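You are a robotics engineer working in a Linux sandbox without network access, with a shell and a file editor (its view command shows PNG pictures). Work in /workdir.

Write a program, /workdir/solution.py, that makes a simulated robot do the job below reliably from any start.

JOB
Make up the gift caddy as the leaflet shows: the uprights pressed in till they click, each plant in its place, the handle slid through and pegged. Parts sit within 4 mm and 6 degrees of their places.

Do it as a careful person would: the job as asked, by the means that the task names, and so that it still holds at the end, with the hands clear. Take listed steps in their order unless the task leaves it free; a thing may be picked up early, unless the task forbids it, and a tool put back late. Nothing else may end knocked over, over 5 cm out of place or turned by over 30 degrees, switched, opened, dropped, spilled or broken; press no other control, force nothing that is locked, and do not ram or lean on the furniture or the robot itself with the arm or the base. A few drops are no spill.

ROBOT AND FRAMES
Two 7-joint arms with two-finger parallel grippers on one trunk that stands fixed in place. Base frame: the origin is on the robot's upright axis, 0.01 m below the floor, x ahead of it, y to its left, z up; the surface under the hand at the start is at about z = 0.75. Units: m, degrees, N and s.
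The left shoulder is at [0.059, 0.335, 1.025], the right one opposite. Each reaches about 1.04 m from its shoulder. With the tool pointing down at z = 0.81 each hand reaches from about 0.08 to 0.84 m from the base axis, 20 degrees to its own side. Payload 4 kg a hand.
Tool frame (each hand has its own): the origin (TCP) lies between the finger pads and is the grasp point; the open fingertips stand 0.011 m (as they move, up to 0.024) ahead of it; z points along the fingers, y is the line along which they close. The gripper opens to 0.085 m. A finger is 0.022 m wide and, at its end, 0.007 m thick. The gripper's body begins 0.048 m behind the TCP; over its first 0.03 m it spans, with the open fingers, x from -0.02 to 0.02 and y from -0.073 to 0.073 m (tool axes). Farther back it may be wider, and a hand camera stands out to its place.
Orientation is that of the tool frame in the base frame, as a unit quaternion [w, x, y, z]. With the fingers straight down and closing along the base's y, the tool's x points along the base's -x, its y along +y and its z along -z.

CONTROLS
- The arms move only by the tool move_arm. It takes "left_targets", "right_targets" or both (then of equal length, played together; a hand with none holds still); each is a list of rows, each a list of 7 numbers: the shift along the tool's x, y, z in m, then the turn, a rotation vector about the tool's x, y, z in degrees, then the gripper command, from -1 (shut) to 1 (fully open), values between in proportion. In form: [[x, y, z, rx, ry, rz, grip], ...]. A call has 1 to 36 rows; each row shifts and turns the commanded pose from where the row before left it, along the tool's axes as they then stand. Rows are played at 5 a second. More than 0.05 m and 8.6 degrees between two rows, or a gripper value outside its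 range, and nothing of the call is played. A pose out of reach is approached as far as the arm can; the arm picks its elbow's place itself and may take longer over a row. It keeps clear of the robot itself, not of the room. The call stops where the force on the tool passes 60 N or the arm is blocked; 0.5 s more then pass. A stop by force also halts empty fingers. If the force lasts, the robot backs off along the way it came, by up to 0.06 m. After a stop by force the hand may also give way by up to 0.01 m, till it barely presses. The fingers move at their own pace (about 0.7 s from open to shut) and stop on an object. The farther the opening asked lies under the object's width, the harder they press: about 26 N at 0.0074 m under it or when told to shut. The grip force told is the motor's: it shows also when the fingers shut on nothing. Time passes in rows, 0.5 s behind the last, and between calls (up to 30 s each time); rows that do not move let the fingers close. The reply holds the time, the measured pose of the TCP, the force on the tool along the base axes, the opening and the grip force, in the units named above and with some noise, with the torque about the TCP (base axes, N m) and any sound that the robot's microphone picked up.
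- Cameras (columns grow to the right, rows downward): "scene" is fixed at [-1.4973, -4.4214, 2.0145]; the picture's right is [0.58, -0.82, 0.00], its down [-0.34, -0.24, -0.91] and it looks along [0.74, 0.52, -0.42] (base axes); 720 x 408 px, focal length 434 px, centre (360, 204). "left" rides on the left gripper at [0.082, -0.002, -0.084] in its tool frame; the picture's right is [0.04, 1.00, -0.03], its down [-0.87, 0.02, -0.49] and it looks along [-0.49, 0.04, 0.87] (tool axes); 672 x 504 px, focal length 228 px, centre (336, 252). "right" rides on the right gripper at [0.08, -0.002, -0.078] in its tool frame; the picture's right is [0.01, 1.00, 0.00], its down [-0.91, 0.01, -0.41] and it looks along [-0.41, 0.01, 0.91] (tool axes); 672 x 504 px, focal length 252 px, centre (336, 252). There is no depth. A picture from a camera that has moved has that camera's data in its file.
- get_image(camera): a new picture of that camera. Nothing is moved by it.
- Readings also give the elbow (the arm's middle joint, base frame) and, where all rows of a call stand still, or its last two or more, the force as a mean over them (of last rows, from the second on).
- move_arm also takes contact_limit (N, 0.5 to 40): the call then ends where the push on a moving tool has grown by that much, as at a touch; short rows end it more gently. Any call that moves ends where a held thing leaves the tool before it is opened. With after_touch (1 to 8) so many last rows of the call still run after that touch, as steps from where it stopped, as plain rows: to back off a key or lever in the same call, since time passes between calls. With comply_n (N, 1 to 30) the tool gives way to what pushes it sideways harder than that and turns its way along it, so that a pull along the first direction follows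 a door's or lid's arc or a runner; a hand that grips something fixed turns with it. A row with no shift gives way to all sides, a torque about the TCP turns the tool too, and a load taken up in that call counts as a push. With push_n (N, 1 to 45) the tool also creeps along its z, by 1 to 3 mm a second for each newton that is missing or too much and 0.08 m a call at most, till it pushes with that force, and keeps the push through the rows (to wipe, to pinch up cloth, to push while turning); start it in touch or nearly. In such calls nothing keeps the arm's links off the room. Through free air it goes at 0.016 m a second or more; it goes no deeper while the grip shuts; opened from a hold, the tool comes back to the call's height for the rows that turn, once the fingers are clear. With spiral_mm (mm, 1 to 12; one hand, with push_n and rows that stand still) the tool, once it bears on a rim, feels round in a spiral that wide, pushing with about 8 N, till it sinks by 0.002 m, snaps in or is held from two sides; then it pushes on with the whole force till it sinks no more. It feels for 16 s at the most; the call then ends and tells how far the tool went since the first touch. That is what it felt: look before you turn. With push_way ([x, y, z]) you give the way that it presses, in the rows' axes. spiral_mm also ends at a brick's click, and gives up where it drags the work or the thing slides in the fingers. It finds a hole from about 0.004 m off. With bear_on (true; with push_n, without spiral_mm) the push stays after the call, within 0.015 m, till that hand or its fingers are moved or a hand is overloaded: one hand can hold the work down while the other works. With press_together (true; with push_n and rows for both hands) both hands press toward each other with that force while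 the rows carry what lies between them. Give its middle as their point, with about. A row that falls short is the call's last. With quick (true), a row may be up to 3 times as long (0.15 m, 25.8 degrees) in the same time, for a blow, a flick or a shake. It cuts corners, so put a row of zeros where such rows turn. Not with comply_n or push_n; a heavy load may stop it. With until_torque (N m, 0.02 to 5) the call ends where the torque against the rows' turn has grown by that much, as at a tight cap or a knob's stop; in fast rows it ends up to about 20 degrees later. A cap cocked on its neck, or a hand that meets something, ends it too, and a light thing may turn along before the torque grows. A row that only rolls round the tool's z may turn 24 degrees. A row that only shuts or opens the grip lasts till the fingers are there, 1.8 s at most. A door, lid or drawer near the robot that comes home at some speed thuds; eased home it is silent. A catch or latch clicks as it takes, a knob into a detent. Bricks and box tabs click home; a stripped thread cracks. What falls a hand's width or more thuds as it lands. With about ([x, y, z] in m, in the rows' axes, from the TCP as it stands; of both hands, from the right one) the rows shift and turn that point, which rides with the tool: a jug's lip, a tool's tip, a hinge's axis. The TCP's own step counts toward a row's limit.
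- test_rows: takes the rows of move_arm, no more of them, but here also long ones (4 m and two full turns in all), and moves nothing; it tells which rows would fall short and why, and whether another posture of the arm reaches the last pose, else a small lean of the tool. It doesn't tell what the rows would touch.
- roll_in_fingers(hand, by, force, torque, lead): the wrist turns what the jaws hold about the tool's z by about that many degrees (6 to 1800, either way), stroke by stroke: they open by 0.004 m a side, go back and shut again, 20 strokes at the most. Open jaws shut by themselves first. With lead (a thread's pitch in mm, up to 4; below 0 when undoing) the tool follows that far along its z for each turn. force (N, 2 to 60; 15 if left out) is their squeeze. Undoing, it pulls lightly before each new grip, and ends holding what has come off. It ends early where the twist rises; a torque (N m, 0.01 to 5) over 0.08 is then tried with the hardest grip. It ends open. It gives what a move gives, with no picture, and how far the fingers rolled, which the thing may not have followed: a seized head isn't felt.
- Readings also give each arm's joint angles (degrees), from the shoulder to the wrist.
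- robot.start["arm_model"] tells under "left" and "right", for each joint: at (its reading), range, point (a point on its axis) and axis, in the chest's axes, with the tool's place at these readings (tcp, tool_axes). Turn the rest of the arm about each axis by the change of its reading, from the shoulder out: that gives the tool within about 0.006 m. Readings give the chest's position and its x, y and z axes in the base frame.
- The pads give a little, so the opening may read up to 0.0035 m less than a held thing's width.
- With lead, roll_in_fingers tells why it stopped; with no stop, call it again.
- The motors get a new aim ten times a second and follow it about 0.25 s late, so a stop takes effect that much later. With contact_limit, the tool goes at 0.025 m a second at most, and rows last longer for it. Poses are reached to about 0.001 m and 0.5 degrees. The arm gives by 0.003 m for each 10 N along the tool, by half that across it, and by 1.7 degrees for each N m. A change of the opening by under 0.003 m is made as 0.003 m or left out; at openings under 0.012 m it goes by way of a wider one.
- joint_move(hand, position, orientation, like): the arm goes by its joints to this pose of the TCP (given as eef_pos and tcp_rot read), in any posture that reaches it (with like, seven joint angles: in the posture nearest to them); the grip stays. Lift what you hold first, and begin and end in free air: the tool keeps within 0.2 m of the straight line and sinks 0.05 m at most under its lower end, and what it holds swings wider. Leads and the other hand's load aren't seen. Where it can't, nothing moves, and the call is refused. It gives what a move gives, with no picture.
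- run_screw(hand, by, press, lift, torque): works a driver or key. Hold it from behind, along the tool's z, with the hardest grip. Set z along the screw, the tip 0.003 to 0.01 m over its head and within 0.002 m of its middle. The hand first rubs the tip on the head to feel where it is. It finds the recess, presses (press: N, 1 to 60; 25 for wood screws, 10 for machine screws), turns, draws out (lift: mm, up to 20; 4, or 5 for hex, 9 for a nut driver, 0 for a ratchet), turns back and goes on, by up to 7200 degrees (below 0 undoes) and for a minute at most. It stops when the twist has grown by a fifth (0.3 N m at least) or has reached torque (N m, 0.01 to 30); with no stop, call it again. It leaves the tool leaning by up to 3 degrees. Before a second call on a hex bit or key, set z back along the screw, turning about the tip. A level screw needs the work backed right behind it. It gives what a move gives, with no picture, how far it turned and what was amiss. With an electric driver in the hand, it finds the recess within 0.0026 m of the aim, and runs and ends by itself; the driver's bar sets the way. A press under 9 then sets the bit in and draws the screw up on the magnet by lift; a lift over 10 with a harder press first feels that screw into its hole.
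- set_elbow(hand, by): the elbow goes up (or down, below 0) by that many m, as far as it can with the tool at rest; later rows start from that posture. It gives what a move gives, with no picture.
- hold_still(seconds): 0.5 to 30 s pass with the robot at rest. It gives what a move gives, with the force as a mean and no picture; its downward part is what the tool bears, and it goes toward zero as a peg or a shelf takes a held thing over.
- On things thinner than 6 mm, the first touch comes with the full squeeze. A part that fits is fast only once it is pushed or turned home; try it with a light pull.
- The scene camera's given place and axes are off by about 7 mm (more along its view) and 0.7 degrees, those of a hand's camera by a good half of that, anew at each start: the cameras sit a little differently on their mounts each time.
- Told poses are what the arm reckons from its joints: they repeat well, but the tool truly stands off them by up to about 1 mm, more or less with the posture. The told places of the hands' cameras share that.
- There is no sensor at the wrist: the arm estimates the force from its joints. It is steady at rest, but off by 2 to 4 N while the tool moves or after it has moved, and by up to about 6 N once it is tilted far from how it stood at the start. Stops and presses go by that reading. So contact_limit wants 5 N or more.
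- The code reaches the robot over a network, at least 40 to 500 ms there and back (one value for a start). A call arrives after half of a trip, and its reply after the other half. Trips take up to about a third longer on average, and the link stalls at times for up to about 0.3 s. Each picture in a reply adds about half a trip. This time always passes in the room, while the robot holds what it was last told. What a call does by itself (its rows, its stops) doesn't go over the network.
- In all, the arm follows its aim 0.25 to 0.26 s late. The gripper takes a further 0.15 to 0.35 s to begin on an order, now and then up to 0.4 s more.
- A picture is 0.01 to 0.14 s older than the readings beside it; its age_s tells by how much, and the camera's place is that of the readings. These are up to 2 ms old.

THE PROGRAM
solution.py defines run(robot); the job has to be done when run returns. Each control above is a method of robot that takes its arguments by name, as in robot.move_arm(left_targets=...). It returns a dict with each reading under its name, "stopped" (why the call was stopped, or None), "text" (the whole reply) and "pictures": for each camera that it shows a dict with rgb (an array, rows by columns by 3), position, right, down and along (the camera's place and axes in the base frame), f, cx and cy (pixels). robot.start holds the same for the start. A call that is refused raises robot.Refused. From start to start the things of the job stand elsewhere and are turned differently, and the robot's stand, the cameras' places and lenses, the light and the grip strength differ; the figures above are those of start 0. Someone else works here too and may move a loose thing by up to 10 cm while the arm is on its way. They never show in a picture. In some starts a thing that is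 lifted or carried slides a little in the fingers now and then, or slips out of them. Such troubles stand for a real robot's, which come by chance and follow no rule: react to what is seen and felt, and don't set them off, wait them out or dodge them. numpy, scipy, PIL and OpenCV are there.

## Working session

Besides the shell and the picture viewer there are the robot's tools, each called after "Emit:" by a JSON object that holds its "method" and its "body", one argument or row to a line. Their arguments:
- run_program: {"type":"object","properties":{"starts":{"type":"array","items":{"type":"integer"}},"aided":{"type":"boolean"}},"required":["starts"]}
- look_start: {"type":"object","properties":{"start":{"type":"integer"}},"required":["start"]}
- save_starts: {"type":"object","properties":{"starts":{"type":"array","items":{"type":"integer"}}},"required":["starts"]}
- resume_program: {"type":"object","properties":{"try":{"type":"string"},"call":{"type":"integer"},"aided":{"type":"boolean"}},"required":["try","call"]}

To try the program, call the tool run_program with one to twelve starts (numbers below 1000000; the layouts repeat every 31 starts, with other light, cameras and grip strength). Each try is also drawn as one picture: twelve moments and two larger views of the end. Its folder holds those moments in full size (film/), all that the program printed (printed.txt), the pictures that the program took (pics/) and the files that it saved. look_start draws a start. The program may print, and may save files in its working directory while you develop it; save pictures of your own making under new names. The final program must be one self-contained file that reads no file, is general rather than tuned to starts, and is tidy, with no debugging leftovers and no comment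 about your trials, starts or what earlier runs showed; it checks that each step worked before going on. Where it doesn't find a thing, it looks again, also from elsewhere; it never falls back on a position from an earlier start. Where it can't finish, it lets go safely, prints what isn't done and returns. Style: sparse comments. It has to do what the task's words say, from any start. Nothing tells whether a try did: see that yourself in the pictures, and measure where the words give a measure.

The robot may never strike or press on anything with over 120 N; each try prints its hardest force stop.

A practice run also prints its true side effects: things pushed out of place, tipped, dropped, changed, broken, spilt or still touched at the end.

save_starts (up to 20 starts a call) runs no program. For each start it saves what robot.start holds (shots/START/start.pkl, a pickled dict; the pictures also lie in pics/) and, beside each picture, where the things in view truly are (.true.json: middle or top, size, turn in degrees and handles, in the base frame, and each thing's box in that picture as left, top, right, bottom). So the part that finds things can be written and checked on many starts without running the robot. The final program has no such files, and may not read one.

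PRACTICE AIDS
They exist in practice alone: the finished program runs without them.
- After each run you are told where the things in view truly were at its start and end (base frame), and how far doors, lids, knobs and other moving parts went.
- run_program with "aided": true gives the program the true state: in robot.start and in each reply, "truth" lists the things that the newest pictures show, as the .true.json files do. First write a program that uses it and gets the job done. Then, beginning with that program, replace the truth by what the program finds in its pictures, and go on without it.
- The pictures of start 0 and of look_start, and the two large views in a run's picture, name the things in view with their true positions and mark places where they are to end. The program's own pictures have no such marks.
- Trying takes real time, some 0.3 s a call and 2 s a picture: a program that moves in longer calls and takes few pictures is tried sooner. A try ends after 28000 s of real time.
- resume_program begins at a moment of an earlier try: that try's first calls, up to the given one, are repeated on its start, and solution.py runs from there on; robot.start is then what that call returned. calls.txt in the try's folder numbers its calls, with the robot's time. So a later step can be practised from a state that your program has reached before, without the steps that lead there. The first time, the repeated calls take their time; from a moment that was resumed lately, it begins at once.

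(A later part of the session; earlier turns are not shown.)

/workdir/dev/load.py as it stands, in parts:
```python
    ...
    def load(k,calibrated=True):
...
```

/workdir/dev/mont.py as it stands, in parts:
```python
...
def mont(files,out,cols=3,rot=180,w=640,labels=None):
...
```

```bash
cd /workdir/dev && cat p2b_parts.py
```

```text
# ---------------------------------------------------------------- the kit's shapes, at their nominal size

def edge(p, q, m, n, crease, step):
    """Samples of an edge: point, tangent, both faces' normals, and whether it shows even as a mere crease."""
    count, span = int(dist(p, q) / step) + 1, np.subtract(q, p)
    return [np.r_[p + span * t, unit(span), m, n, crease] for t in (np.arange(count) + 0.5) / count]


def loft(ring_a, ring_b, ends=(True, True), sides=True, creases=False, step=0.005):
    """The edges between two polygons. Seen from ring_b's side they run anticlockwise round a body, clockwise round a hole."""
    a, b = np.array(ring_a, float), np.array(ring_b, float)
    axis, walls = unit(b.mean(0) - a.mean(0)), unit(np.cross(np.roll(a, -1, 0) - a, b - a))
    rows = []
    for i in range(len(a)):
        rows += edge(a[i - 1], a[i], walls[i - 1], -axis, False, step) * ends[0]
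        rows += edge(b[i - 1], b[i], walls[i - 1], axis, creases, step) * ends[1]
        rows += edge(a[i], b[i], walls[i - 1], walls[i], False, step) * sides
    return np.array(rows)


def oblong(a, b, centre=(0, 0)):
    return np.array([(-a, -b), (a, -b), (a, b), (-a, b)]) + centre


def circle(radius, centre=(0, 0), count=24):
    t = np.arange(count) * 2 * np.pi / count
    return np.c_[np.cos(t), np.sin(t)] * radius * (1 + 3.3 / count ** 2) + centre


def prism(polygon, low, high, axis=2, **options):
    rings = [np.roll(np.c_[polygon, np.full(len(polygon), v)], axis + 1, 1) for v in (low, high)]
    return loft(*rings, **options)


class Shape:
    def __init__(self, name, stuff, solid, outline, cover=None):
        self.name, self.stuff, self.solid, self.outline = name, stuff, solid, np.concatenate(outline)
        self.cover = cover or solid


CADDY_TOP, POT_FLOOR, SLOT_X, SLOT_FLOOR = 0.040, 0.004, 0.1133, 0.0055
POT_X, POT_Y = 0.068, 0.044
UPRIGHT_TOP, WINDOW_Z, IN_HOLDER = 0.188, 0.160, 0.004
BAR_END, BAR_HOLE = 0.154, 0.133
PIN, PEG_TOP = 0.0267, 0.0432
RIM = dict(ends=(False, True), sides=False, creases=True)

CADDY = Shape("caddy", "green", box((-0.128, -0.082, 0), (0.128, 0.082, CADDY_TOP)),
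              [prism(oblong(0.128, 0.082), 0, CADDY_TOP, ends=(False, True), creases=True, step=0.007)]
              + [prism(circle(0.02635, (x, y))[::-1], 0, CADDY_TOP, step=0.01, **RIM)
                 for x in (-POT_X, 0, POT_X) for y in (-POT_Y, POT_Y)]
              + [prism(oblong(0.0063, 0.0285, (x, 0))[::-1], 0, CADDY_TOP, **RIM) for x in (-SLOT_X, SLOT_X)])
UPRIGHT = Shape("upright", "wood", box((-0.006, -0.028, 0), (0.006, 0.028, UPRIGHT_TOP)),
                [prism([(-0.028, 0), (0.028, 0), (0.028, 0.171), (0.014, UPRIGHT_TOP), (-0.014, UPRIGHT_TOP), (-0.028, 0.171)],
                       -0.006, 0.006, 0, step=0.004),
                 prism(oblong(0.0085, 0.0105, (0, WINDOW_Z))[::-1], -0.006, 0.006, 0, sides=False, step=0.003)],
                union([box((-0.006, -0.028, 0), (0.006, 0.028, 0.1495)), box((-0.006, -0.014, 0.1705), (0.006, 0.014, UPRIGHT_TOP))]
                      + [box((-0.006, s * 0.0085, 0.1495), (0.006, s * 0.028, 0.171)) for s in (1, -1)]))
BAR = Shape("bar", "wood", box((-BAR_END, -0.008, -0.01), (BAR_END, 0.008, 0.01)),
            [prism(oblong(0.008, 0.01), -BAR_END, BAR_END, 0, step=0.004)]
            + [prism(circle(0.00355, (x, 0), 12)[::-1], -top, top, **RIM) if top > 0 else
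               prism(circle(0.00355, (x, 0), 12), -top, top, **RIM) for x in (-BAR_HOLE, BAR_HOLE) for top in (0.01, -0.01)])
PEG = Shape("peg", "red", box((-0.007, -0.007, PIN), (0.007, 0.007, PEG_TOP)) + rod((0, 0, 0.003), (0, 0, PIN), 0.0028),
            [prism(circle(0.008), PIN, PEG_TOP, step=0.0025), prism(circle(0.0028, count=12), 0.002, PIN, ends=(False, False), step=0.0025)],
            box((-0.0055, -0.0055, PIN), (0.0055, 0.0055, PEG_TOP)))
POT = loft(np.c_[circle(0.02025), np.zeros(24)], np.c_[circle(0.027), np.full(24, 0.052)], ends=(True, False), step=0.004)
PLANT_TOP = {"white": 0.1335, "purple": 0.139, "red": 0.1175}
PLANT = Shape("plant", "plant", rod((0, 0, 0.015), (0, 0, 0.03), 0.022) + rod((0, 0, 0.055), (0, 0, 0.1), 0.027), [POT],
              rod((0, 0, 0.065), (0, 0, 0.1), 0.027))
PADS = Shape("pads", "plant", NOTHING, [
    edge(np.multiply(p, (1, s, 1)), np.multiply(q, (1, s, 1)), np.multiply(m, (1, s, 1)), X, True, 0.0015)
    for s in (1, -1) for p, q, m in [((0.011, 0.0440, -0.025), (0.011, 0.0440, 0.004), Y),
                                     ((0.011, 0.04925, -0.025), (0.011, 0.04925, -0.004), -Y),
                                     ((0.011, 0.0452, -0.0268), (0.011, 0.0482, -0.0268), Z),
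                                     ((-0.011, 0.0426, -0.02), (-0.011, 0.0426, 0.005), -Y),
                                     ((-0.006, 0.0426, 0.0104), (0.006, 0.0426, 0.0104), Z)]])
LEAN = frame(R=turn(Y, 25))
SHEET = prism(oblong(0.21, 0.146, (0, 0.146)), 0, 0.002, 0, step=0.01)
SHEET[:, :12] = (SHEET[:, :12].reshape(-1, 3) @ LEAN[:3, :3].T).reshape(-1, 12)
LEAFLET = Shape("leaflet", "paper", box((0, -0.21, 0), (0.002, 0.21, 0.292)).at(LEAN), [SHEET])


class Thing:
    def __init__(self, shape, pose, scale=1.0):
        self.shape, self.pose, self.scale = shape, pose, scale

    @property
    def solid(self):
        return self.shape.solid.at(self.pose, self.scale)

    def point(self, *local):
        return carry(self.pose, np.multiply(local, self.scale))


# ---------------------------------------------------------------- finding things

def hull(views, stuff, points, cover=NOTHING):
    """Near 1 where the views agree on that stuff and none looks through to the bench."""
    yes, seen, solid = 0.0, 0.1, 1.0
    for view in views:
        pixels, masks = view.project(points), view.masks
        weight = sample(view.clear, pixels) * np.minimum(0.55 / np.linalg.norm(points - view.eye, axis=-1), 1) ** 2
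        weight *= ~cover.hides(view.eye, points, 0.004)
        if stuff == "wood":
            weight *= view.on_level(pixels, 0.74)[..., 0] < WALL
        others = {"paper": ["bench"], "wood": ["bench", "pale", "green"]}.get(stuff, ["bench", "pale"])
        yes, seen = yes + weight * sample(masks[stuff], pixels), seen + weight
        solid = solid * (1 - 0.6 * weight * sample(np.max([masks[o] for o in others], 0) * (1 - masks[stuff]), pixels))
    return (solid * np.minimum(1.3 * yes / seen, 1)).astype(np.float32)


def search(views, stuff, solid, levels, table, yaws=(0,), count=1, apart=0.03, area=BENCH, cover=NOTHING, step=0.003):
    """Slides a solid over the bench; returns the best places as (score, pose)."""
    radius = (np.abs(solid.centre[:, :2]).sum(1) + np.linalg.norm(solid.half, axis=1) + solid.radius).max() + 0.02
    radius = np.ceil(radius / step) * step
    slices = [hull(views, stuff, ground(*area, step, table + z), cover) for z in levels]
    best, best_yaw = np.full(slices[0].shape, -1.0), np.zeros(slices[0].shape)
    for yaw in yaws:
        score = 0
        for z, seen in zip(levels, slices):
            d = solid.at(frame(R=turn(Z, yaw))).distance(ground((-radius,) * 2, (radius + step / 2,) * 2, step, z))
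            inside, outside = d < 0.001, (d > 0.005) & (d < 0.015)
            score = score + cv2.filter2D(seen, -1, (inside / inside.sum() - outside / outside.sum()).astype(np.float32),
                                         borderType=cv2.BORDER_CONSTANT) / len(levels)
        best_yaw[score > best], best = yaw, np.maximum(best, score)
    grid, found = ground(*area, step, table), []
    for _ in range(count):
        k = np.unravel_index(best.argmax(), best.shape)
        found.append((float(best[k]), frame(grid[k], turn(Z, best_yaw[k]))))
        best[np.linalg.norm(grid - grid[k], axis=-1) < apart] = -1
    return found


class Edges:
    """Where a view shows a thing's edges, searched within `reach` pixels of where they should be."""

    def __init__(self, view, thing, reach, cover=NOTHING):
        outline, T = thing.shape.outline, thing.pose
        points = carry(T, outline[:, :3] * thing.scale)
        tangent, m, n = (outline[:, k:k + 3] @ T[:3, :3].T for k in (3, 6, 9))
        sight = unit(view.eye - points)
        facing = np.stack([(m * sight).sum(1), (n * sight).sum(1)])
        keep = np.flatnonzero((facing.max(0) > 0) & ((facing.min(0) < 0) | (outline[:, 12] > 0))
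                              & (np.abs((tangent * sight).sum(1)) < 0.97)
                              & ((sample(view.clear, view.project(points)) > 0.9) | (thing.shape is PADS)))
        outward = unit(m + n)[keep]
        keep = keep[~(cover + thing.shape.cover.at(T, thing.scale)).hides(view.eye, points[keep] + 0.0005 * outward)]
        pixels = view.project(points[keep])
        along = unit(view.project(points[keep] + 0.001 * tangent[keep]) - pixels)
        normal = along[:, ::-1] * (1, -1)
        body = np.where(outline[keep, 12:] > 0, m[keep], (m + n)[keep])
        normal *= np.sign((normal * (view.project(points[keep] + 0.0003 * body) - pixels)).sum(1, keepdims=True) + 1e-9)

        offsets = np.arange(-reach - 3, reach + 3.1, 0.5)
        spots = pixels[:, None] + offsets[:, None] * normal[:, None]
        strip = np.mean([sample(view.smooth, spots + t * along[:, None]) for t in (-1, 0, 1)], 0)
        slope = np.linalg.norm(strip[:, 6:-4] - strip[:, 4:-6], axis=-1)
        slope = np.pad(slope, ((0, 0), (5, 5)))
        like = sample(view.masks[thing.shape.stuff], spots)
        inner, outer = np.roll(like, 5, 1), np.roll(like, -6, 1)
        peak = (slope >= np.roll(slope, 1, 1)) & (slope >= np.roll(slope, -1, 1)) & (np.abs(offsets) <= reach)
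        score = peak * np.sqrt(slope) * (0.1 + inner) * (1.3 - outer) * np.exp(-(offsets / reach) ** 2)
        k, rows = score.argmax(1).clip(1, len(offsets) - 2), np.arange(len(keep))
        before, at, after = (slope[rows, k + d] for d in (-1, 0, 1))
        shift = offsets[k] + np.clip(0.25 * (after - before) / np.maximum(2 * at - before - after, 1e-6), -0.5, 0.5)
        good = (score[rows, k] > 0) & (at > 2.5) & view.framed(pixels + shift[:, None] * normal, 4)
        self.view, self.expected = view, len(keep)
        self.local, self.normal = outline[keep[good], :3], normal[good]
        self.target = ((pixels * normal).sum(1) + shift)[good]
        self.weight = np.minimum(at / 10, 1)[good] ** 0.5 * (0.4 + 0.6 * inner[rows, k][good])

    def misses(self, pose, scale):
        return (self.view.project(carry(pose, self.local * scale)) * self.normal).sum(1) - self.target


def nudge(x):
    """A frame from a shift in mm and a turn in degrees."""
    return frame(np.multiply(x[:3], 0.001), turn(x[3:6], 1))


def solve(residuals, play, spread, start):
    """Robust least squares; `play` is how far each unknown may plausibly be from zero."""
    play = np.array(play, float) + 1e-9
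    x = start / play
    for _ in range(5):
        r = residuals(x * play)
        J = np.stack([(residuals((x + 0.01 * e) * play) - r) / 0.01 for e in np.eye(len(x))], 1)
        w = 0.25 / (spread ** 2 + r ** 2)
        H = J.T @ (J * w[:, None]) + np.eye(len(x))
        x = x - np.linalg.solve(H, J.T @ (w * r) + x)
    return x * play, np.sqrt(np.diag(np.linalg.inv(H))) * play


ON_BENCH = (20, 20, 0.2, 0.05, 0.05, 10)


def fit(views, thing, play=ON_BENCH, reaches=(8, 4, 2), cover=NOTHING, axes=None, stretch=0.0):
    """Moves the thing onto its edges in the views. Returns the share of its outline that was found there."""
    first, scale = thing.pose, thing.scale
    axes = frame(first[:3, 3]) if axes is None else axes

    def pose(x):
        return axes @ nudge(x) @ inv(axes) @ first

    x = np.zeros(7)
    for reach in reaches:
        edges = [Edges(view, thing, reach, cover) for view in views]
        if sum(len(e.local) for e in edges) < 8:
            return 0.0
        x, thing.doubt = solve(lambda x: np.concatenate([e.misses(pose(x), scale + x[6]) * e.weight for e in edges]),
                               [*play, stretch], reach / 6, x)
        thing.pose, thing.scale = pose(x), scale + x[6]
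    return sum((np.abs(e.misses(thing.pose, thing.scale)) < 0.8).sum() for e in edges) / sum(e.expected for e in edges)


def find_mount(views):
    """Shifts a camera till the open fingers are where it sees them."""
    view, ticks = views[0], np.arange(-0.015, 0.0151, 0.001)
    grey = cv2.GaussianBlur(np.median([v.smooth.mean(-1) for v in views], 0), (0, 0), 1.2)
    shifts = np.array(list(itertools.product(ticks[5:-5], ticks[5:-5], ticks)))
    contrast = 0
    for side in (1, -1):
        points = carry(view.tool, PADS.outline[:, :3] + side * 0.001 * PADS.outline[:, 6:9])
        contrast += side * np.log(sample(grey, view.project(points - (shifts @ view.camera[:3, :3].T)[:, None])) + 4).sum(1)
    view.lens.correction = view.lens.correction @ frame(shifts[contrast.argmax()])


def settle(views, things, table, reaches):
    """Adjusts the cameras' mounts, the kit's size and the things on the bench together; returns the bench's height."""
    lenses = list(dict.fromkeys(v.lens for v in views))
    mounts, poses, scale = [lens.correction for lens in lenses], [t.pose for t in things], things[0].scale

    def apply(x):
        moves = x[2:].reshape(-1, 6)
        for lens, mount, move in zip(lenses, mounts, moves):
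            lens.correction = mount @ nudge(move)
        for thing, pose, move in zip(things, poses, moves[len(lenses):]):
            thing.scale = scale + x[1]
            at = np.r_[pose[:2, 3], table + x[0] / 1000 + (pose[2, 3] - table) * thing.scale / scale]
            thing.pose = frame(at) @ nudge(move) @ frame(R=pose[:3, :3])

    def residuals(x):
        apply(x)
        return np.concatenate([e.misses(t.pose, t.scale) * e.weight for t, e in edges])

    play = [5, 0.03] + [3, 3, 3, 0.5, 0.5, 0.5] * len(lenses)
    play += [p for t in things for p in (5, 5, 0.1, *[1 if t.shape is UPRIGHT else 0.03] * 2, 3)]
    x = np.zeros(len(play))
    for reach in reaches:
        edges = [(t, Edges(v, t, reach, union(o.solid for o in things if o is not t))) for t in things for v in views]
        edges += [(t, Edges(v, t, min(reach, 4))) for v in views for t in [Thing(PADS, v.tool)]]
        edges = [(t, e) for t, e in edges if len(e.local)]
        x = solve(residuals, play, reach / 6, x)[0]
        apply(x)
    settle.info=np.median(np.abs(residuals(x)))
    return table + x[0] / 1000
```

```bash
cd /workdir/dev && cat load.py t_find.py t_find2.py e6.py x_base.py par.sh mont.py
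```

```text
import pickle,sys,time,os
def src(*names):
    return '\n'.join(open(f'/workdir/dev/{n}.py').read() for n in names)
def build(g,*names):
    code=src(*names); open('/tmp/built_%d.py'%os.getpid(),'w').write(code)
    exec(compile(code,'/tmp/built_%d.py'%os.getpid(),'exec'),g)
    g['np'].set_printoptions(precision=4,suppress=True,linewidth=200)
    def load(k,calibrated=True):
        np=g['np']; d=pickle.load(open(f'/workdir/data/{k}.pkl','rb'))
        corr={h:np.eye(4) for h in ('left','right')}; z=None
        if calibrated: corr,z=pickle.load(open(f'/workdir/data/cal{k}.pkl','rb'))
        L={h:g['Lens']() for h in corr}
        for h in corr: L[h].correction=corr[h]
        V=[g['View'](L[v['hand']],v['picture'],v['told'],v['tool'],g['Solid'](*v['blind'].values())) for v in d['views']]
        for v,w in zip(V,d['views']): v.hand=w['hand']
        if calibrated: g['balance'](V,z)
        T={}
        for t in d['truth']:
            if 'size' in t and not any(np.linalg.norm(np.subtract(t['centre'],u['centre']))<0.005 for u in T.get(t['name'],[])): T.setdefault(t['name'],[]).append(t)
        return V,T,z
    g['load']=load
ALL=[31]+list(range(1,20))
from load import *
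build(globals(),'p1_geom','p2_vision','p2b_parts','p3_arm')
cv2.setNumThreads(1)
def err(th,L,c,sym=180):
    p=th.point(*c); t=min(L,key=lambda t:dist(t['centre'][:2],p[:2])); e=(p-t['centre'])*1000
    return '(%.1f %.1f %.1f %s)'%(*e,'%.1f'%((heading(th.pose[:,0])-t['yaw']+sym/2)%sym-sym/2) if sym else '')
for k in ([int(a) for a in sys.argv[1:]] or ALL):
    V,T,z=load(k,False); t0=time.time(); out=[str(k)]; z=0.745; balance(V,z)
    for h in HANDS: find_mount([v for v in V if v.hand==h])
    sc,P=search(V,'green',CADDY.solid,[0.037],z,range(0,180,4),step=0.004)[0]
    c=Thing(CADDY,P); q=fit(V,c,(20,20,10,.03,.03,10),(14,8),stretch=0.05); z=settle(V,[c],c.pose[2,3],(8,4,2)); s=c.scale
    sc,P=search(V,'wood',BAR.solid.at(frame((0,0,.01*s)),s),[0.016],z,range(0,180,2))[0]
    b=Thing(BAR,shifted(P,Z*.01*s),s); q=fit(V,b); U=[]
    for sc,P in search(V,'wood',UPRIGHT.solid.at(frame(),s),[0.045,0.09,0.13,0.17],z,range(0,180,8),5,apart=0.02):
        u=Thing(UPRIGHT,shifted(P,Z*.004*s),s); q=fit(V,u,(20,20,.2,1,1,10)); U.append((q,sc,u))
    U.sort(key=lambda u:-u[0]); out+=['%.2f/%.2f'%u[:2] for u in U[:3]]
    U=[U[0][2],next(u[2] for u in U if dist(u[2].pose[:3,3],U[0][2].pose[:3,3])>0.03)]
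    old=[v.lens.correction for v in (V[0],V[-1])]
    z=settle(V,[c,b]+U,z,(3,2))
    out+=['dz %.1f ds %.1f m %.2f'%((z-T['plant caddy'][0]['foot_top_z'][0])*1000,(c.scale*.308-T['handle bar'][0]['size'][0])*1000,settle.info),err(c,T['plant caddy'],(0,0,.02)),err(b,T['handle bar'],(0,0,0))]+[err(u,T['handle upright'],(0,0,.094)) for u in U]
    C=pickle.load(open(f'/workdir/data/sift{k}.pkl','rb'))
    out+=['%.1f/%.2f'%(1000*dist(C[v.hand][:3,3],v.lens.correction[:3,3]),dist(rotvec((inv(C[v.hand])@v.lens.correction)[:3,:3]))) for v in (V[0],V[-1])]
    pickle.dump(({v.hand:v.lens.correction for v in V},z),open(f'/workdir/data/cal{k}.pkl','wb'))
    print(*out,'%.0fs'%(time.time()-t0),flush=True)
from load import *
build(globals(),'p1_geom','p2_vision','p2b_parts','p3_arm')
cv2.setNumThreads(1)
def err(th,L,c,sym=180):
    p=th.point(*c); t=min(L,key=lambda t:dist(t['centre'][:2],p[:2])); e=(p-t['centre'])*1000
    return e,t
for k in ([int(a) for a in sys.argv[1:]] or ALL):
    V,T,z=load(k); t0=time.time(); out=[str(k)]; s=T['handle bar'][0]['size'][0]/.308
    sc,P=search(V,'paper',box((0.005,-.21,0),(0.03,.21,.1)),[0.015],z,range(-45,46,3),area=((0.66,-0.65),(1.05,0.4)),step=0.004)[0]
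    L=Thing(LEAFLET,P); q=fit(V,L,(20,20,3,.03,5,10),(20,12,6,3,2),stretch=0.06,axes=P)
    out.append('L %.2f %.2f s %.3f lean %.1f dz %.1f'%(sc,q,L.scale,25+rotvec((inv(P)@L.pose)[:3,:3])[1],(L.pose[2,3]-z)*1000))
    if 'leaflet' in T: t=T['leaflet'][0]; out.append('[%.3f %.3f %.3f]'%(t['size'][0]/.42/L.scale,t['size'][2]/L.scale,(L.point(.292*np.sin(np.radians(25)),0,.292*np.cos(np.radians(25)))[2]-z)/L.scale))
    S=search(V,'plant',PLANT.solid.at(frame(),s),[0.02,0.05,0.085],z,count=8,apart=0.045,cover=L.solid)
    out.append('P %.2f %.2f'%(S[5][0],S[6][0]))
    PL=[Thing(PLANT,P,s) for sc,P in S[:6]]; TP=T['mini heather']+T['mini cyclamen']
    e0=max(dist(err(p,TP,(0,0,0))[0][:2]) for p in PL)
    Q=[fit(V,p,(5,5,.1,.03,.03,0),(4,3,2),cover=union(o.solid for o in PL if o is not p)) for p in PL]
    out.append('e %.1f -> %.1f q %.2f'%(e0,max(dist(err(p,TP,(0,0,0))[0][:2]) for p in PL),min(Q)))
    F=[]
    for p in PL:
        t=err(p,TP,(0,0,0))[1]; cls='red' if 'cyc' in t['name'] else 'white' if t['size'][2]/s<.1363 else 'purple'
        f=[]
        for zz in (0.075,0.105):
            pts=carry(p.pose,np.c_[np.r_[circle(0.004,count=6),circle(0.01,count=12)],np.full(18,zz)]*s)
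            C=np.concatenate([(tones(sample(v.smooth,v.project(pts)))-v.lens.cast)[(sample(v.clear,v.project(pts))>.9)&~union(o.solid for o in PL if o is not p).hides(v.eye,pts,0.004)] for v in V])
            f+=list(np.median(C,0))
        F.append((cls,f))
    pickle.dump(F,open(f'/tmp/plants{k}.pkl','wb'))
    S=search(V,'red',PEG.solid.at(frame(),s),[0.035*s],z,count=3,apart=0.02,cover=L.solid,step=0.002)
    PG=[Thing(PEG,P,s) for sc,P in S[:2]]
    e0=max(dist(err(p,T['handle peg'],(0,0,0))[0][:2]) for p in PG)
    Q=[fit(V,p,(5,5,.1,.03,.03,0),(4,3,2)) for p in PG]
    out.append('G %.2f %.2f e %.1f -> %.1f q %.2f'%(S[1][0],S[2][0],e0,max(dist(err(p,T['handle peg'],(0,0,0))[0][:2]) for p in PG),min(Q)))
    print(*out,'%.0fs'%(time.time()-t0),flush=True)
import pickle,time
class View:
    def __init__(s,hand,picture,told,corr,tool,blind):
        s.d=dict(hand=hand,picture=picture,told=told,tool=tool,blind=vars(blind))
SURVEY={'right':[(0.46,-0.26,1.08,-20,24),(0.50,-0.10,1.08,-5,14),(0.58,-0.12,1.09,-80,5),(0.65,-0.25,1.10,180,-6),(0.62,-0.52,1.10,170,0),(0.58,-0.60,1.09,80,8),(0.46,-0.56,1.08,20,10)],
   'left':[(0.47,0.36,1.08,-40,12),(0.60,0.42,1.09,275,5),(0.65,0.18,1.10,180,-6),(0.56,0.06,1.08,80,2),(0.52,-0.02,1.08,5,10),(0.45,0.12,1.08,15,26)]}
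def run(robot):
    rig=Rig(robot); out=[]; truth={}
    def tr():
        for t in rig.reply.get('truth',[]): truth[(t['name'],tuple(t['centre']))]=t
    for h in HANDS: rig.arms[h].view_of(robot.start['pictures'][h])
    def go(a,T):
        q,w=a.chain.styles(T); q=q[:,0]; k=np.argmax(np.where(w>0,w-np.abs(q-a.joints).max(1)/400,-9)); t0=rig.reply['time_s']; q0=a.joints
        why=a.swing_to(T,q[k]); e=inv(T)@a.pose
        0 and print(a.name[0],why,'w %.1f'%w[k],a.chain.STYLES[k],np.round(q[k]).astype(int),np.round(a.joints-q[k]).astype(int),'dq %.0f t %.1f'%(np.abs(q0-a.joints).max(),rig.reply['time_s']-t0),'err %.1f %.2f'%(dist(e[:3,3])*1000,dist(rotvec(e[:3,:3]))))
        a.line(T); a.rest()
    def park(a): go(a,frame((0.28,0.72*SIDE[a.name],1.10),tool_down(240*SIDE[a.name])))
    for h in HANDS:
        a=rig.arms[h]; a.line(shifted(a.aim,Z*(1.1-a.aim[2,3])))
    park(rig.arms['left'])
    for h in ('right','left'):
        a=rig.arms[h]
        for x,y,z,yaw,pitch in SURVEY[h]:
            go(a,frame((x,y,z),tool_down(yaw,pitch)))
            out.append(a.snap().d); tr()
        park(a)
    pickle.dump(dict(views=out,truth=list(truth.values())),open('survey.pkl','wb'))
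import numpy as np, pickle
from scipy.spatial.transform import Rotation as Rot
np.set_printoptions(precision=4,suppress=True,linewidth=200)
def rot(ax,d): return Rot.from_euler(ax,d,degrees=True).as_matrix()
def down(yaw=0,pitch=0,roll=0):
    return rot('z',yaw)@rot('y',-pitch)@np.diag([-1.,1,-1])@rot('z',roll)
class X:
    def __init__(s,robot):
        s.robot=robot; s.r=robot.start; s.g={h:s.r[h+'_grip_width']/0.0425-1 for h in('left','right')}
        s.g={h:min(1,v) for h,v in s.g.items()}
        s.shots=[]; s.truth=s.r.get('truth')
    def pose(s,h):
        q=s.r[h+'_tcp_rot']
        return np.array(s.r[h+'_eef_pos']), Rot.from_quat([q[1],q[2],q[3],q[0]]).as_matrix()
    def rows(s,h,p,R,step=0.04,turn=7):
        p0,R0=s.pose(h); p=np.array(p,float)
        if R is None: R=R0
        rv=Rot.from_matrix(R0.T@R).as_rotvec(degrees=True)
        n=int(max(np.linalg.norm(p-p0)/step,np.linalg.norm(rv)/turn))+1
        rows=[];Rc=R0
        for i in range(n):
            rows.append([float(x) for x in list(Rc.T@(p-p0)/n)+list(rv/n)+[s.g[h]]])
            Rc=Rc@Rot.from_rotvec(rv/n,degrees=True).as_matrix()
        return rows
    def show(s,h,tag=''):
        r=s.r
        extra={k:v for k,v in r.items() if not k.startswith(('left_','right_','chest','left joints','right joints')) and not k.startswith('stopped') and k not in('text','truth','pictures','time_s','stopped','arm_model')}
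        print(tag,r['time_s'],h,r[h+'_eef_pos'],r[h+'_tcp_rot'],'F',r[h+'_contact_force'],'T',r[h+'_wrist_torque'],'w',r[h+'_grip_width'],r[h+'_grip_force'],(r['stopped'] or '')[:90],extra or '')
    def raw(s,h,rows,tag='',**k):
        s.r=s.robot.move_arm(**{h+'_targets':rows},**k); s.show(h,tag); return s.r
    def go(s,h,p,R=None,w=None,step=0.04,turn=7,still=0,tag='',**k):
        if w is not None: s.g[h]=float(np.clip(w/0.0425-1,-1,1))
        rows=s.rows(h,p,R,step,turn)+[[0,0,0,0,0,0,s.g[h]]]*still
        for i in range(0,len(rows),36): s.raw(h,rows[i:i+36],tag,**k)
        return s.r
    def grip(s,h,w,n=2,tag='grip'):
        s.g[h]=float(np.clip(w/0.0425-1,-1,1))
        return s.raw(h,[[0,0,0,0,0,0,s.g[h]]]*n,tag)
    def snap(s,h,tag=''):
        r=s.robot.get_image(camera=h); pic=dict(r['pictures'][h]); 
        if h!='scene': pic['tcp']=s.pose(h); pic['w']=s.r[h+'_grip_width']
        pic['truth']=r.get('truth'); pic['hand']=h; pic['tag']=tag
        s.truth=r.get('truth'); s.shots.append(pic); return pic
    def cam_at(s,h,c,target,yaw):
        pic=s.robot.start['pictures'][h]; q=s.robot.start[h+'_tcp_rot']; R0=Rot.from_quat([q[1],q[2],q[3],q[0]]).as_matrix()
        off=R0.T@(pic['position']-np.array(s.robot.start[h+'_eef_pos']))
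    def find(s,name,near):
        c=[t for t in s.truth if t['name']==name]
        return min(c,key=lambda t:np.linalg.norm(np.array(t['centre'][:2])-near[:2]))
    def save(s): pickle.dump(s.shots,open('shots.pkl','wb'))
#!/bin/bash
export OMP_NUM_THREADS=1 OPENBLAS_NUM_THREADS=1
cd /workdir/dev; python $1 31 1 2 3 4 5 6 7 8 9 > /tmp/a.txt 2>&1 & python $1 10 11 12 13 14 15 16 17 18 19 > /tmp/b.txt 2>&1; wait; cat /tmp/a.txt /tmp/b.txt
import sys
from PIL import Image, ImageDraw
def mont(files,out,cols=3,rot=180,w=640,labels=None):
    ims=[Image.open(f).convert('RGB') if isinstance(f,str) else Image.fromarray(f) for f in files]
    h=int(w*ims[0].height/ims[0].width)
    rows=(len(ims)+cols-1)//cols
    M=Image.new('RGB',(cols*w,rows*h))
    for i,im in enumerate(ims):
        im=im.rotate(rot).resize((w,h),Image.LANCZOS)
        ImageDraw.Draw(im).text((5,5),(labels[i] if labels else files[i] if isinstance(files[i],str) else str(i)),fill=(255,255,0))
        M.paste(im,((i%cols)*w,(i//cols)*h))
    M.save(out)
if __name__=='__main__':
    mont(sys.argv[4:],sys.argv[1],int(sys.argv[2]),w=int(sys.argv[3]))
```

View /workdir/start0/pics/000_scene.png

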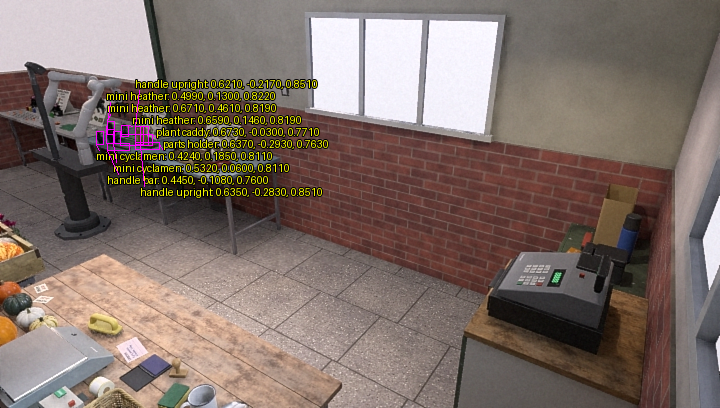

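View /workdir/start0/pics/000_right.png

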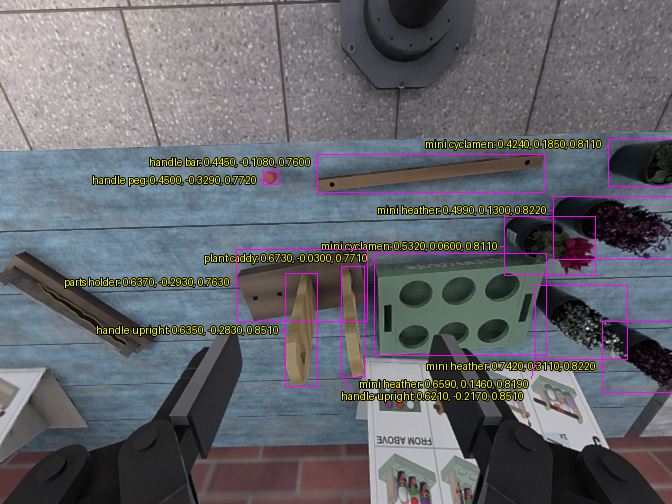

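```bash
cd /workdir/dev && cat > /tmp/m.py <<'E'
import pickle,sys
sys.path.insert(0,'/workdir/dev')
from mont import mont
ims=[];lab=[]
for k in (2,6,12,17,9,14):
    d=pickle.load(open(f'/workdir/data/{k}.pkl','rb'))
    ims.append(d['views'][1]['picture']['rgb']); lab.append(str(k))
mont(ims,'/tmp/m.png',3,labels=lab)
E
python /tmp/m.py; python - <<'E'
import pickle
d=pickle.load(open('/workdir/data/2.pkl','rb'))
for t in d['truth']: print(t)
E
ls /workdir/runs | tail -5; ls /workdir/pics | head
```

```text
{'name': 'plant caddy', 'centre': [0.67, -0.259, 0.751], 'size': [0.264, 0.169, 0.041], 'yaw': 161.0, 'tilt': 0, 'foot_top_z': [0.73, 0.771]}
{'name': 'mini heather', 'centre': [0.777, 0.13, 0.802], 'size': [0.058, 0.056, 0.143], 'yaw': 49.0, 'tilt': 0, 'foot_top_z': [0.73, 0.873]}
{'name': 'mini cyclamen', 'centre': [0.553, -0.082, 0.791], 'size': [0.058, 0.056, 0.121], 'yaw': 157.0, 'tilt': 0, 'foot_top_z': [0.73, 0.851]}
{'name': 'mini heather', 'centre': [0.683, -0.007, 0.799], 'size': [0.058, 0.057, 0.137], 'yaw': -106.0, 'tilt': 0, 'foot_top_z': [0.73, 0.868]}
{'name': 'mini heather', 'centre': [0.567, 0.01, 0.799], 'size': [0.058, 0.057, 0.137], 'yaw': -166.0, 'tilt': 0, 'foot_top_z': [0.73, 0.868]}
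{'name': 'mini cyclamen', 'centre': [0.64, 0.167, 0.791], 'size': [0.058, 0.056, 0.121], 'yaw': -147.0, 'tilt': 0, 'foot_top_z': [0.73, 0.851]}
{'name': 'mini heather', 'centre': [0.71, -0.08, 0.802], 'size': [0.058, 0.056, 0.143], 'yaw': -33.0, 'tilt': 0, 'foot_top_z': [0.73, 0.873]}
{'name': 'handle peg', 'centre': [0.661, -0.405, 0.752], 'size': [0.016, 0.016, 0.044], 'yaw': 97.0, 'tilt': 0, 'foot_top_z': [0.73, 0.775]}
{'name': 'handle peg', 'centre': [0.609, -0.362, 0.752], 'size': [0.016, 0.016, 0.044], 'yaw': 20.0, 'tilt': 0, 'foot_top_z': [0.73, 0.775]}
{'name': 'handle bar', 'centre': [0.451, -0.136, 0.741], 'size': [0.317, 0.016, 0.021], 'yaw': -103.0, 'tilt': 0, 'foot_top_z': [0.73, 0.751]}
{'name': 'handle upright', 'centre': [0.522, -0.445, 0.831], 'size': [0.012, 0.058, 0.194], 'yaw': 90.0, 'tilt': 0, 'foot_top_z': [0.734, 0.928]}
{'name': 'handle upright', 'centre': [0.522, -0.512, 0.831], 'size': [0.012, 0.058, 0.194], 'yaw': 90.0, 'tilt': 0, 'foot_top_z': [0.734, 0.928]}
{'name': 'parts holder', 'centre': [0.522, -0.522, 0.744], 'size': [0.206, 0.093, 0.027], 'yaw': -90.0, 'tilt': 0, 'foot_top_z': [0.73, 0.757]}
{'name': 'baby pumpkin', 'centre': [0.525, 0.6, 0.749], 'size': [0.054, 0.055, 0.038], 'yaw': 97.0, 'tilt': 0, 'foot_top_z': [0.73, 0.768]}
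{'name': 'leaflet', 'centre': [0.972, -0.19, 0.873], 'size': [0.452, 0.207, 0.286], 'yaw': -83.0, 'tilt': 0, 'foot_top_z': [0.73, 1.016]}
{'name': 'baby pumpkin', 'centre': [0.668, 0.556, 0.751], 'size': [0.055, 0.056, 0.042], 'yaw': -64.0, 'tilt': 0, 'foot_top_z': [0.73, 0.773]}
014_start16
014_start17
014_start18
014_start19
014_start31
a.png
b.png
l003.png
l006.png
l008.png
l010.png
m.png
m1.png
m2.png
```

View /tmp/m.png

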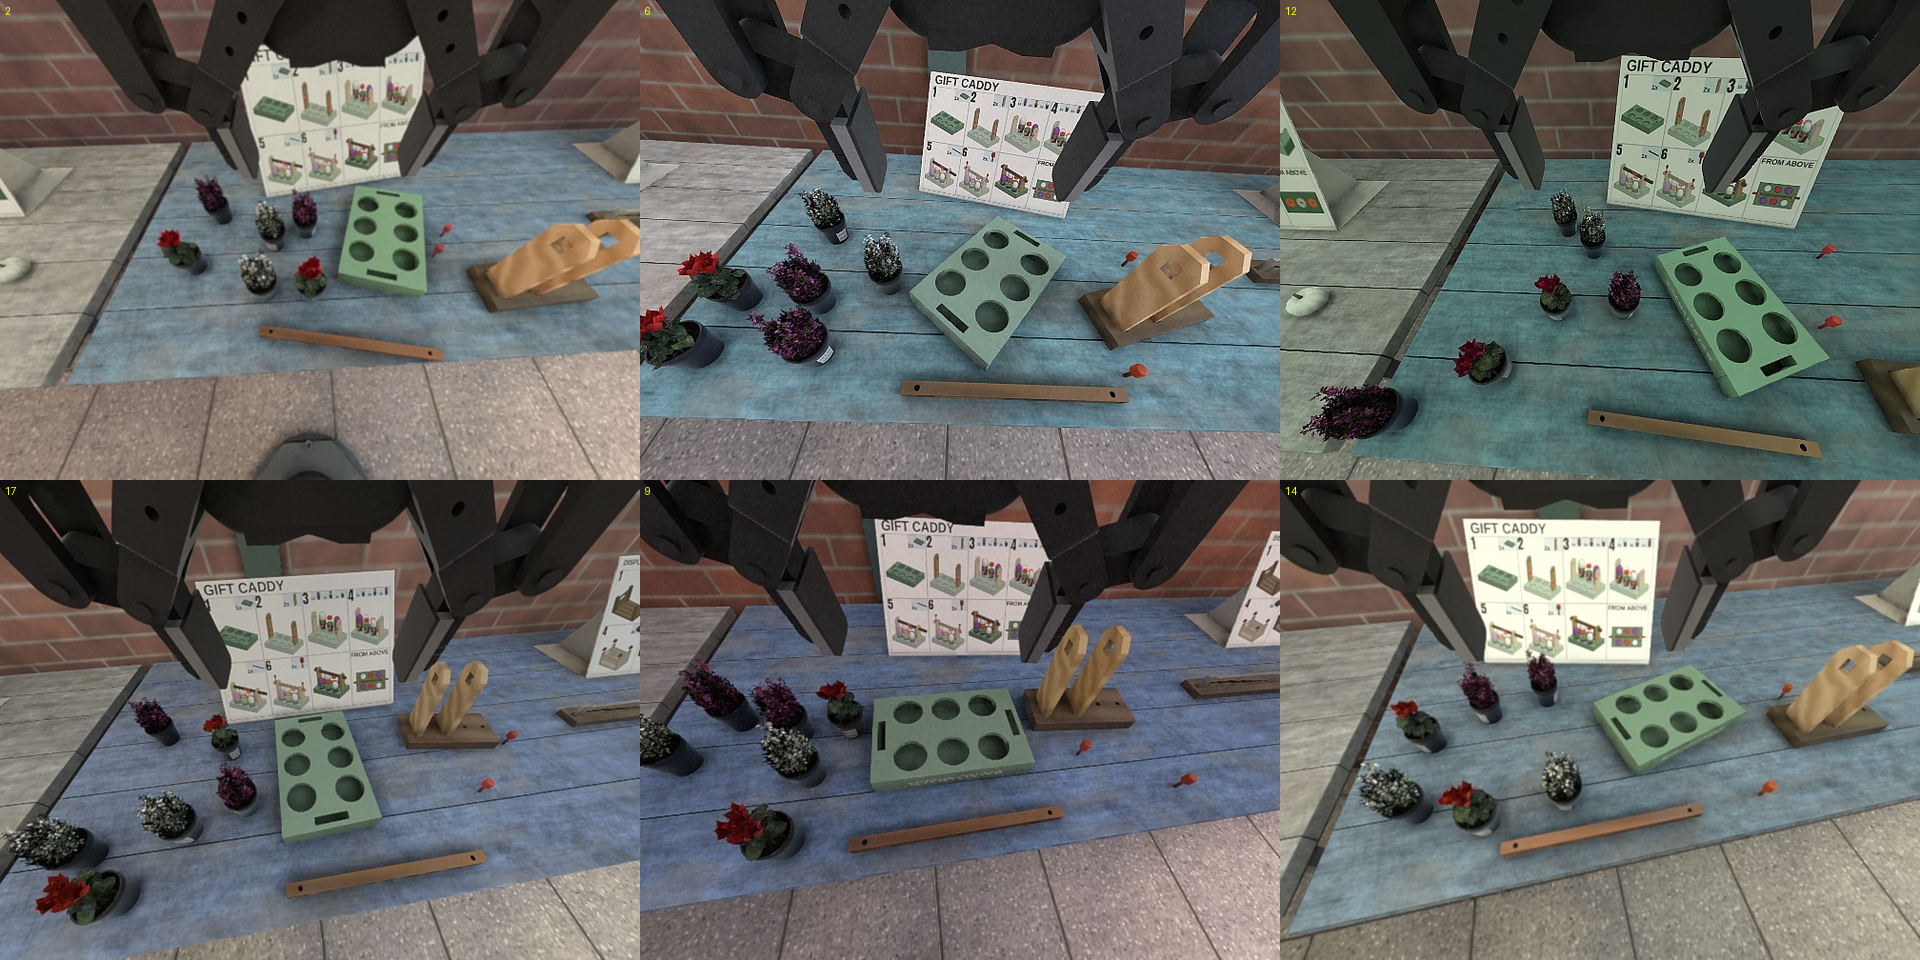

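```bash
cd /workdir/dev && df -h /workdir /tmp | tail -2; du -sh ../runs; ls ../runs/014_start16 ../runs/014_start16/pics | head -40; python - <<'E'
import pickle,collections
seen=collections.defaultdict(list)
for k in list(range(1,20))+[31]:
    d=pickle.load(open(f'/workdir/data/{k}.pkl','rb'))
    for t in d['truth']:
        if 'size' in t and t['name'] not in('plant caddy','mini heather','mini cyclamen','handle peg','handle bar','handle upright'):
            seen[t['name']].append(t['centre']+t['size'])
import numpy as np
np.set_printoptions(precision=3,suppress=True,linewidth=200)
for n,v in seen.items(): v=np.array(v); print(n,len(v),v.min(0),v.max(0))
E
```

```text
/dev/vda        252G  2.4G   79G   3% /
/dev/vda        252G  2.4G   79G   3% /
674M	../runs
../runs/014_start16:
calls.txt
film
film.png
pics
printed.txt
solution.py
survey.pkl

../runs/014_start16/pics:
000_left.json
000_left.png
000_right.json
000_right.png
000_scene.json
000_scene.png
011_right.json
011_right.png
016_right.json
016_right.png
021_right.json
021_right.png
026_right.json
026_right.png
031_right.json
031_right.png
036_right.json
036_right.png
041_right.json
041_right.png
050_left.json
050_left.png
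055_left.json
055_left.png
060_left.json
060_left.png
065_left.json
065_left.png
070_left.json
070_left.png
parts holder 20 [ 0.412 -0.588  0.743  0.187  0.084  0.024] [ 0.769 -0.293  0.763  0.214  0.096  0.028]
baby pumpkin 36 [0.459 0.443 0.749 0.054 0.055 0.038] [0.756 0.74  0.769 0.055 0.056 0.042]
leaflet 15 [ 0.862 -0.347  0.858  0.39   0.179  0.246] [1.004 0.04  0.891 0.453 0.208 0.286]
corner cap 1 [ 0.338 -1.077  0.85   0.034  0.034  0.018] [ 0.338 -1.077  0.85   0.034  0.034  0.018]
split slat 4 [ 0.664 -0.865  0.757  0.222  0.007  0.045] [ 0.734 -0.695  0.777  0.229  0.008  0.046]
slat holder 3 [ 0.664 -0.823  0.744  0.242  0.046  0.017] [ 0.734 -0.695  0.759  0.249  0.048  0.017]
```

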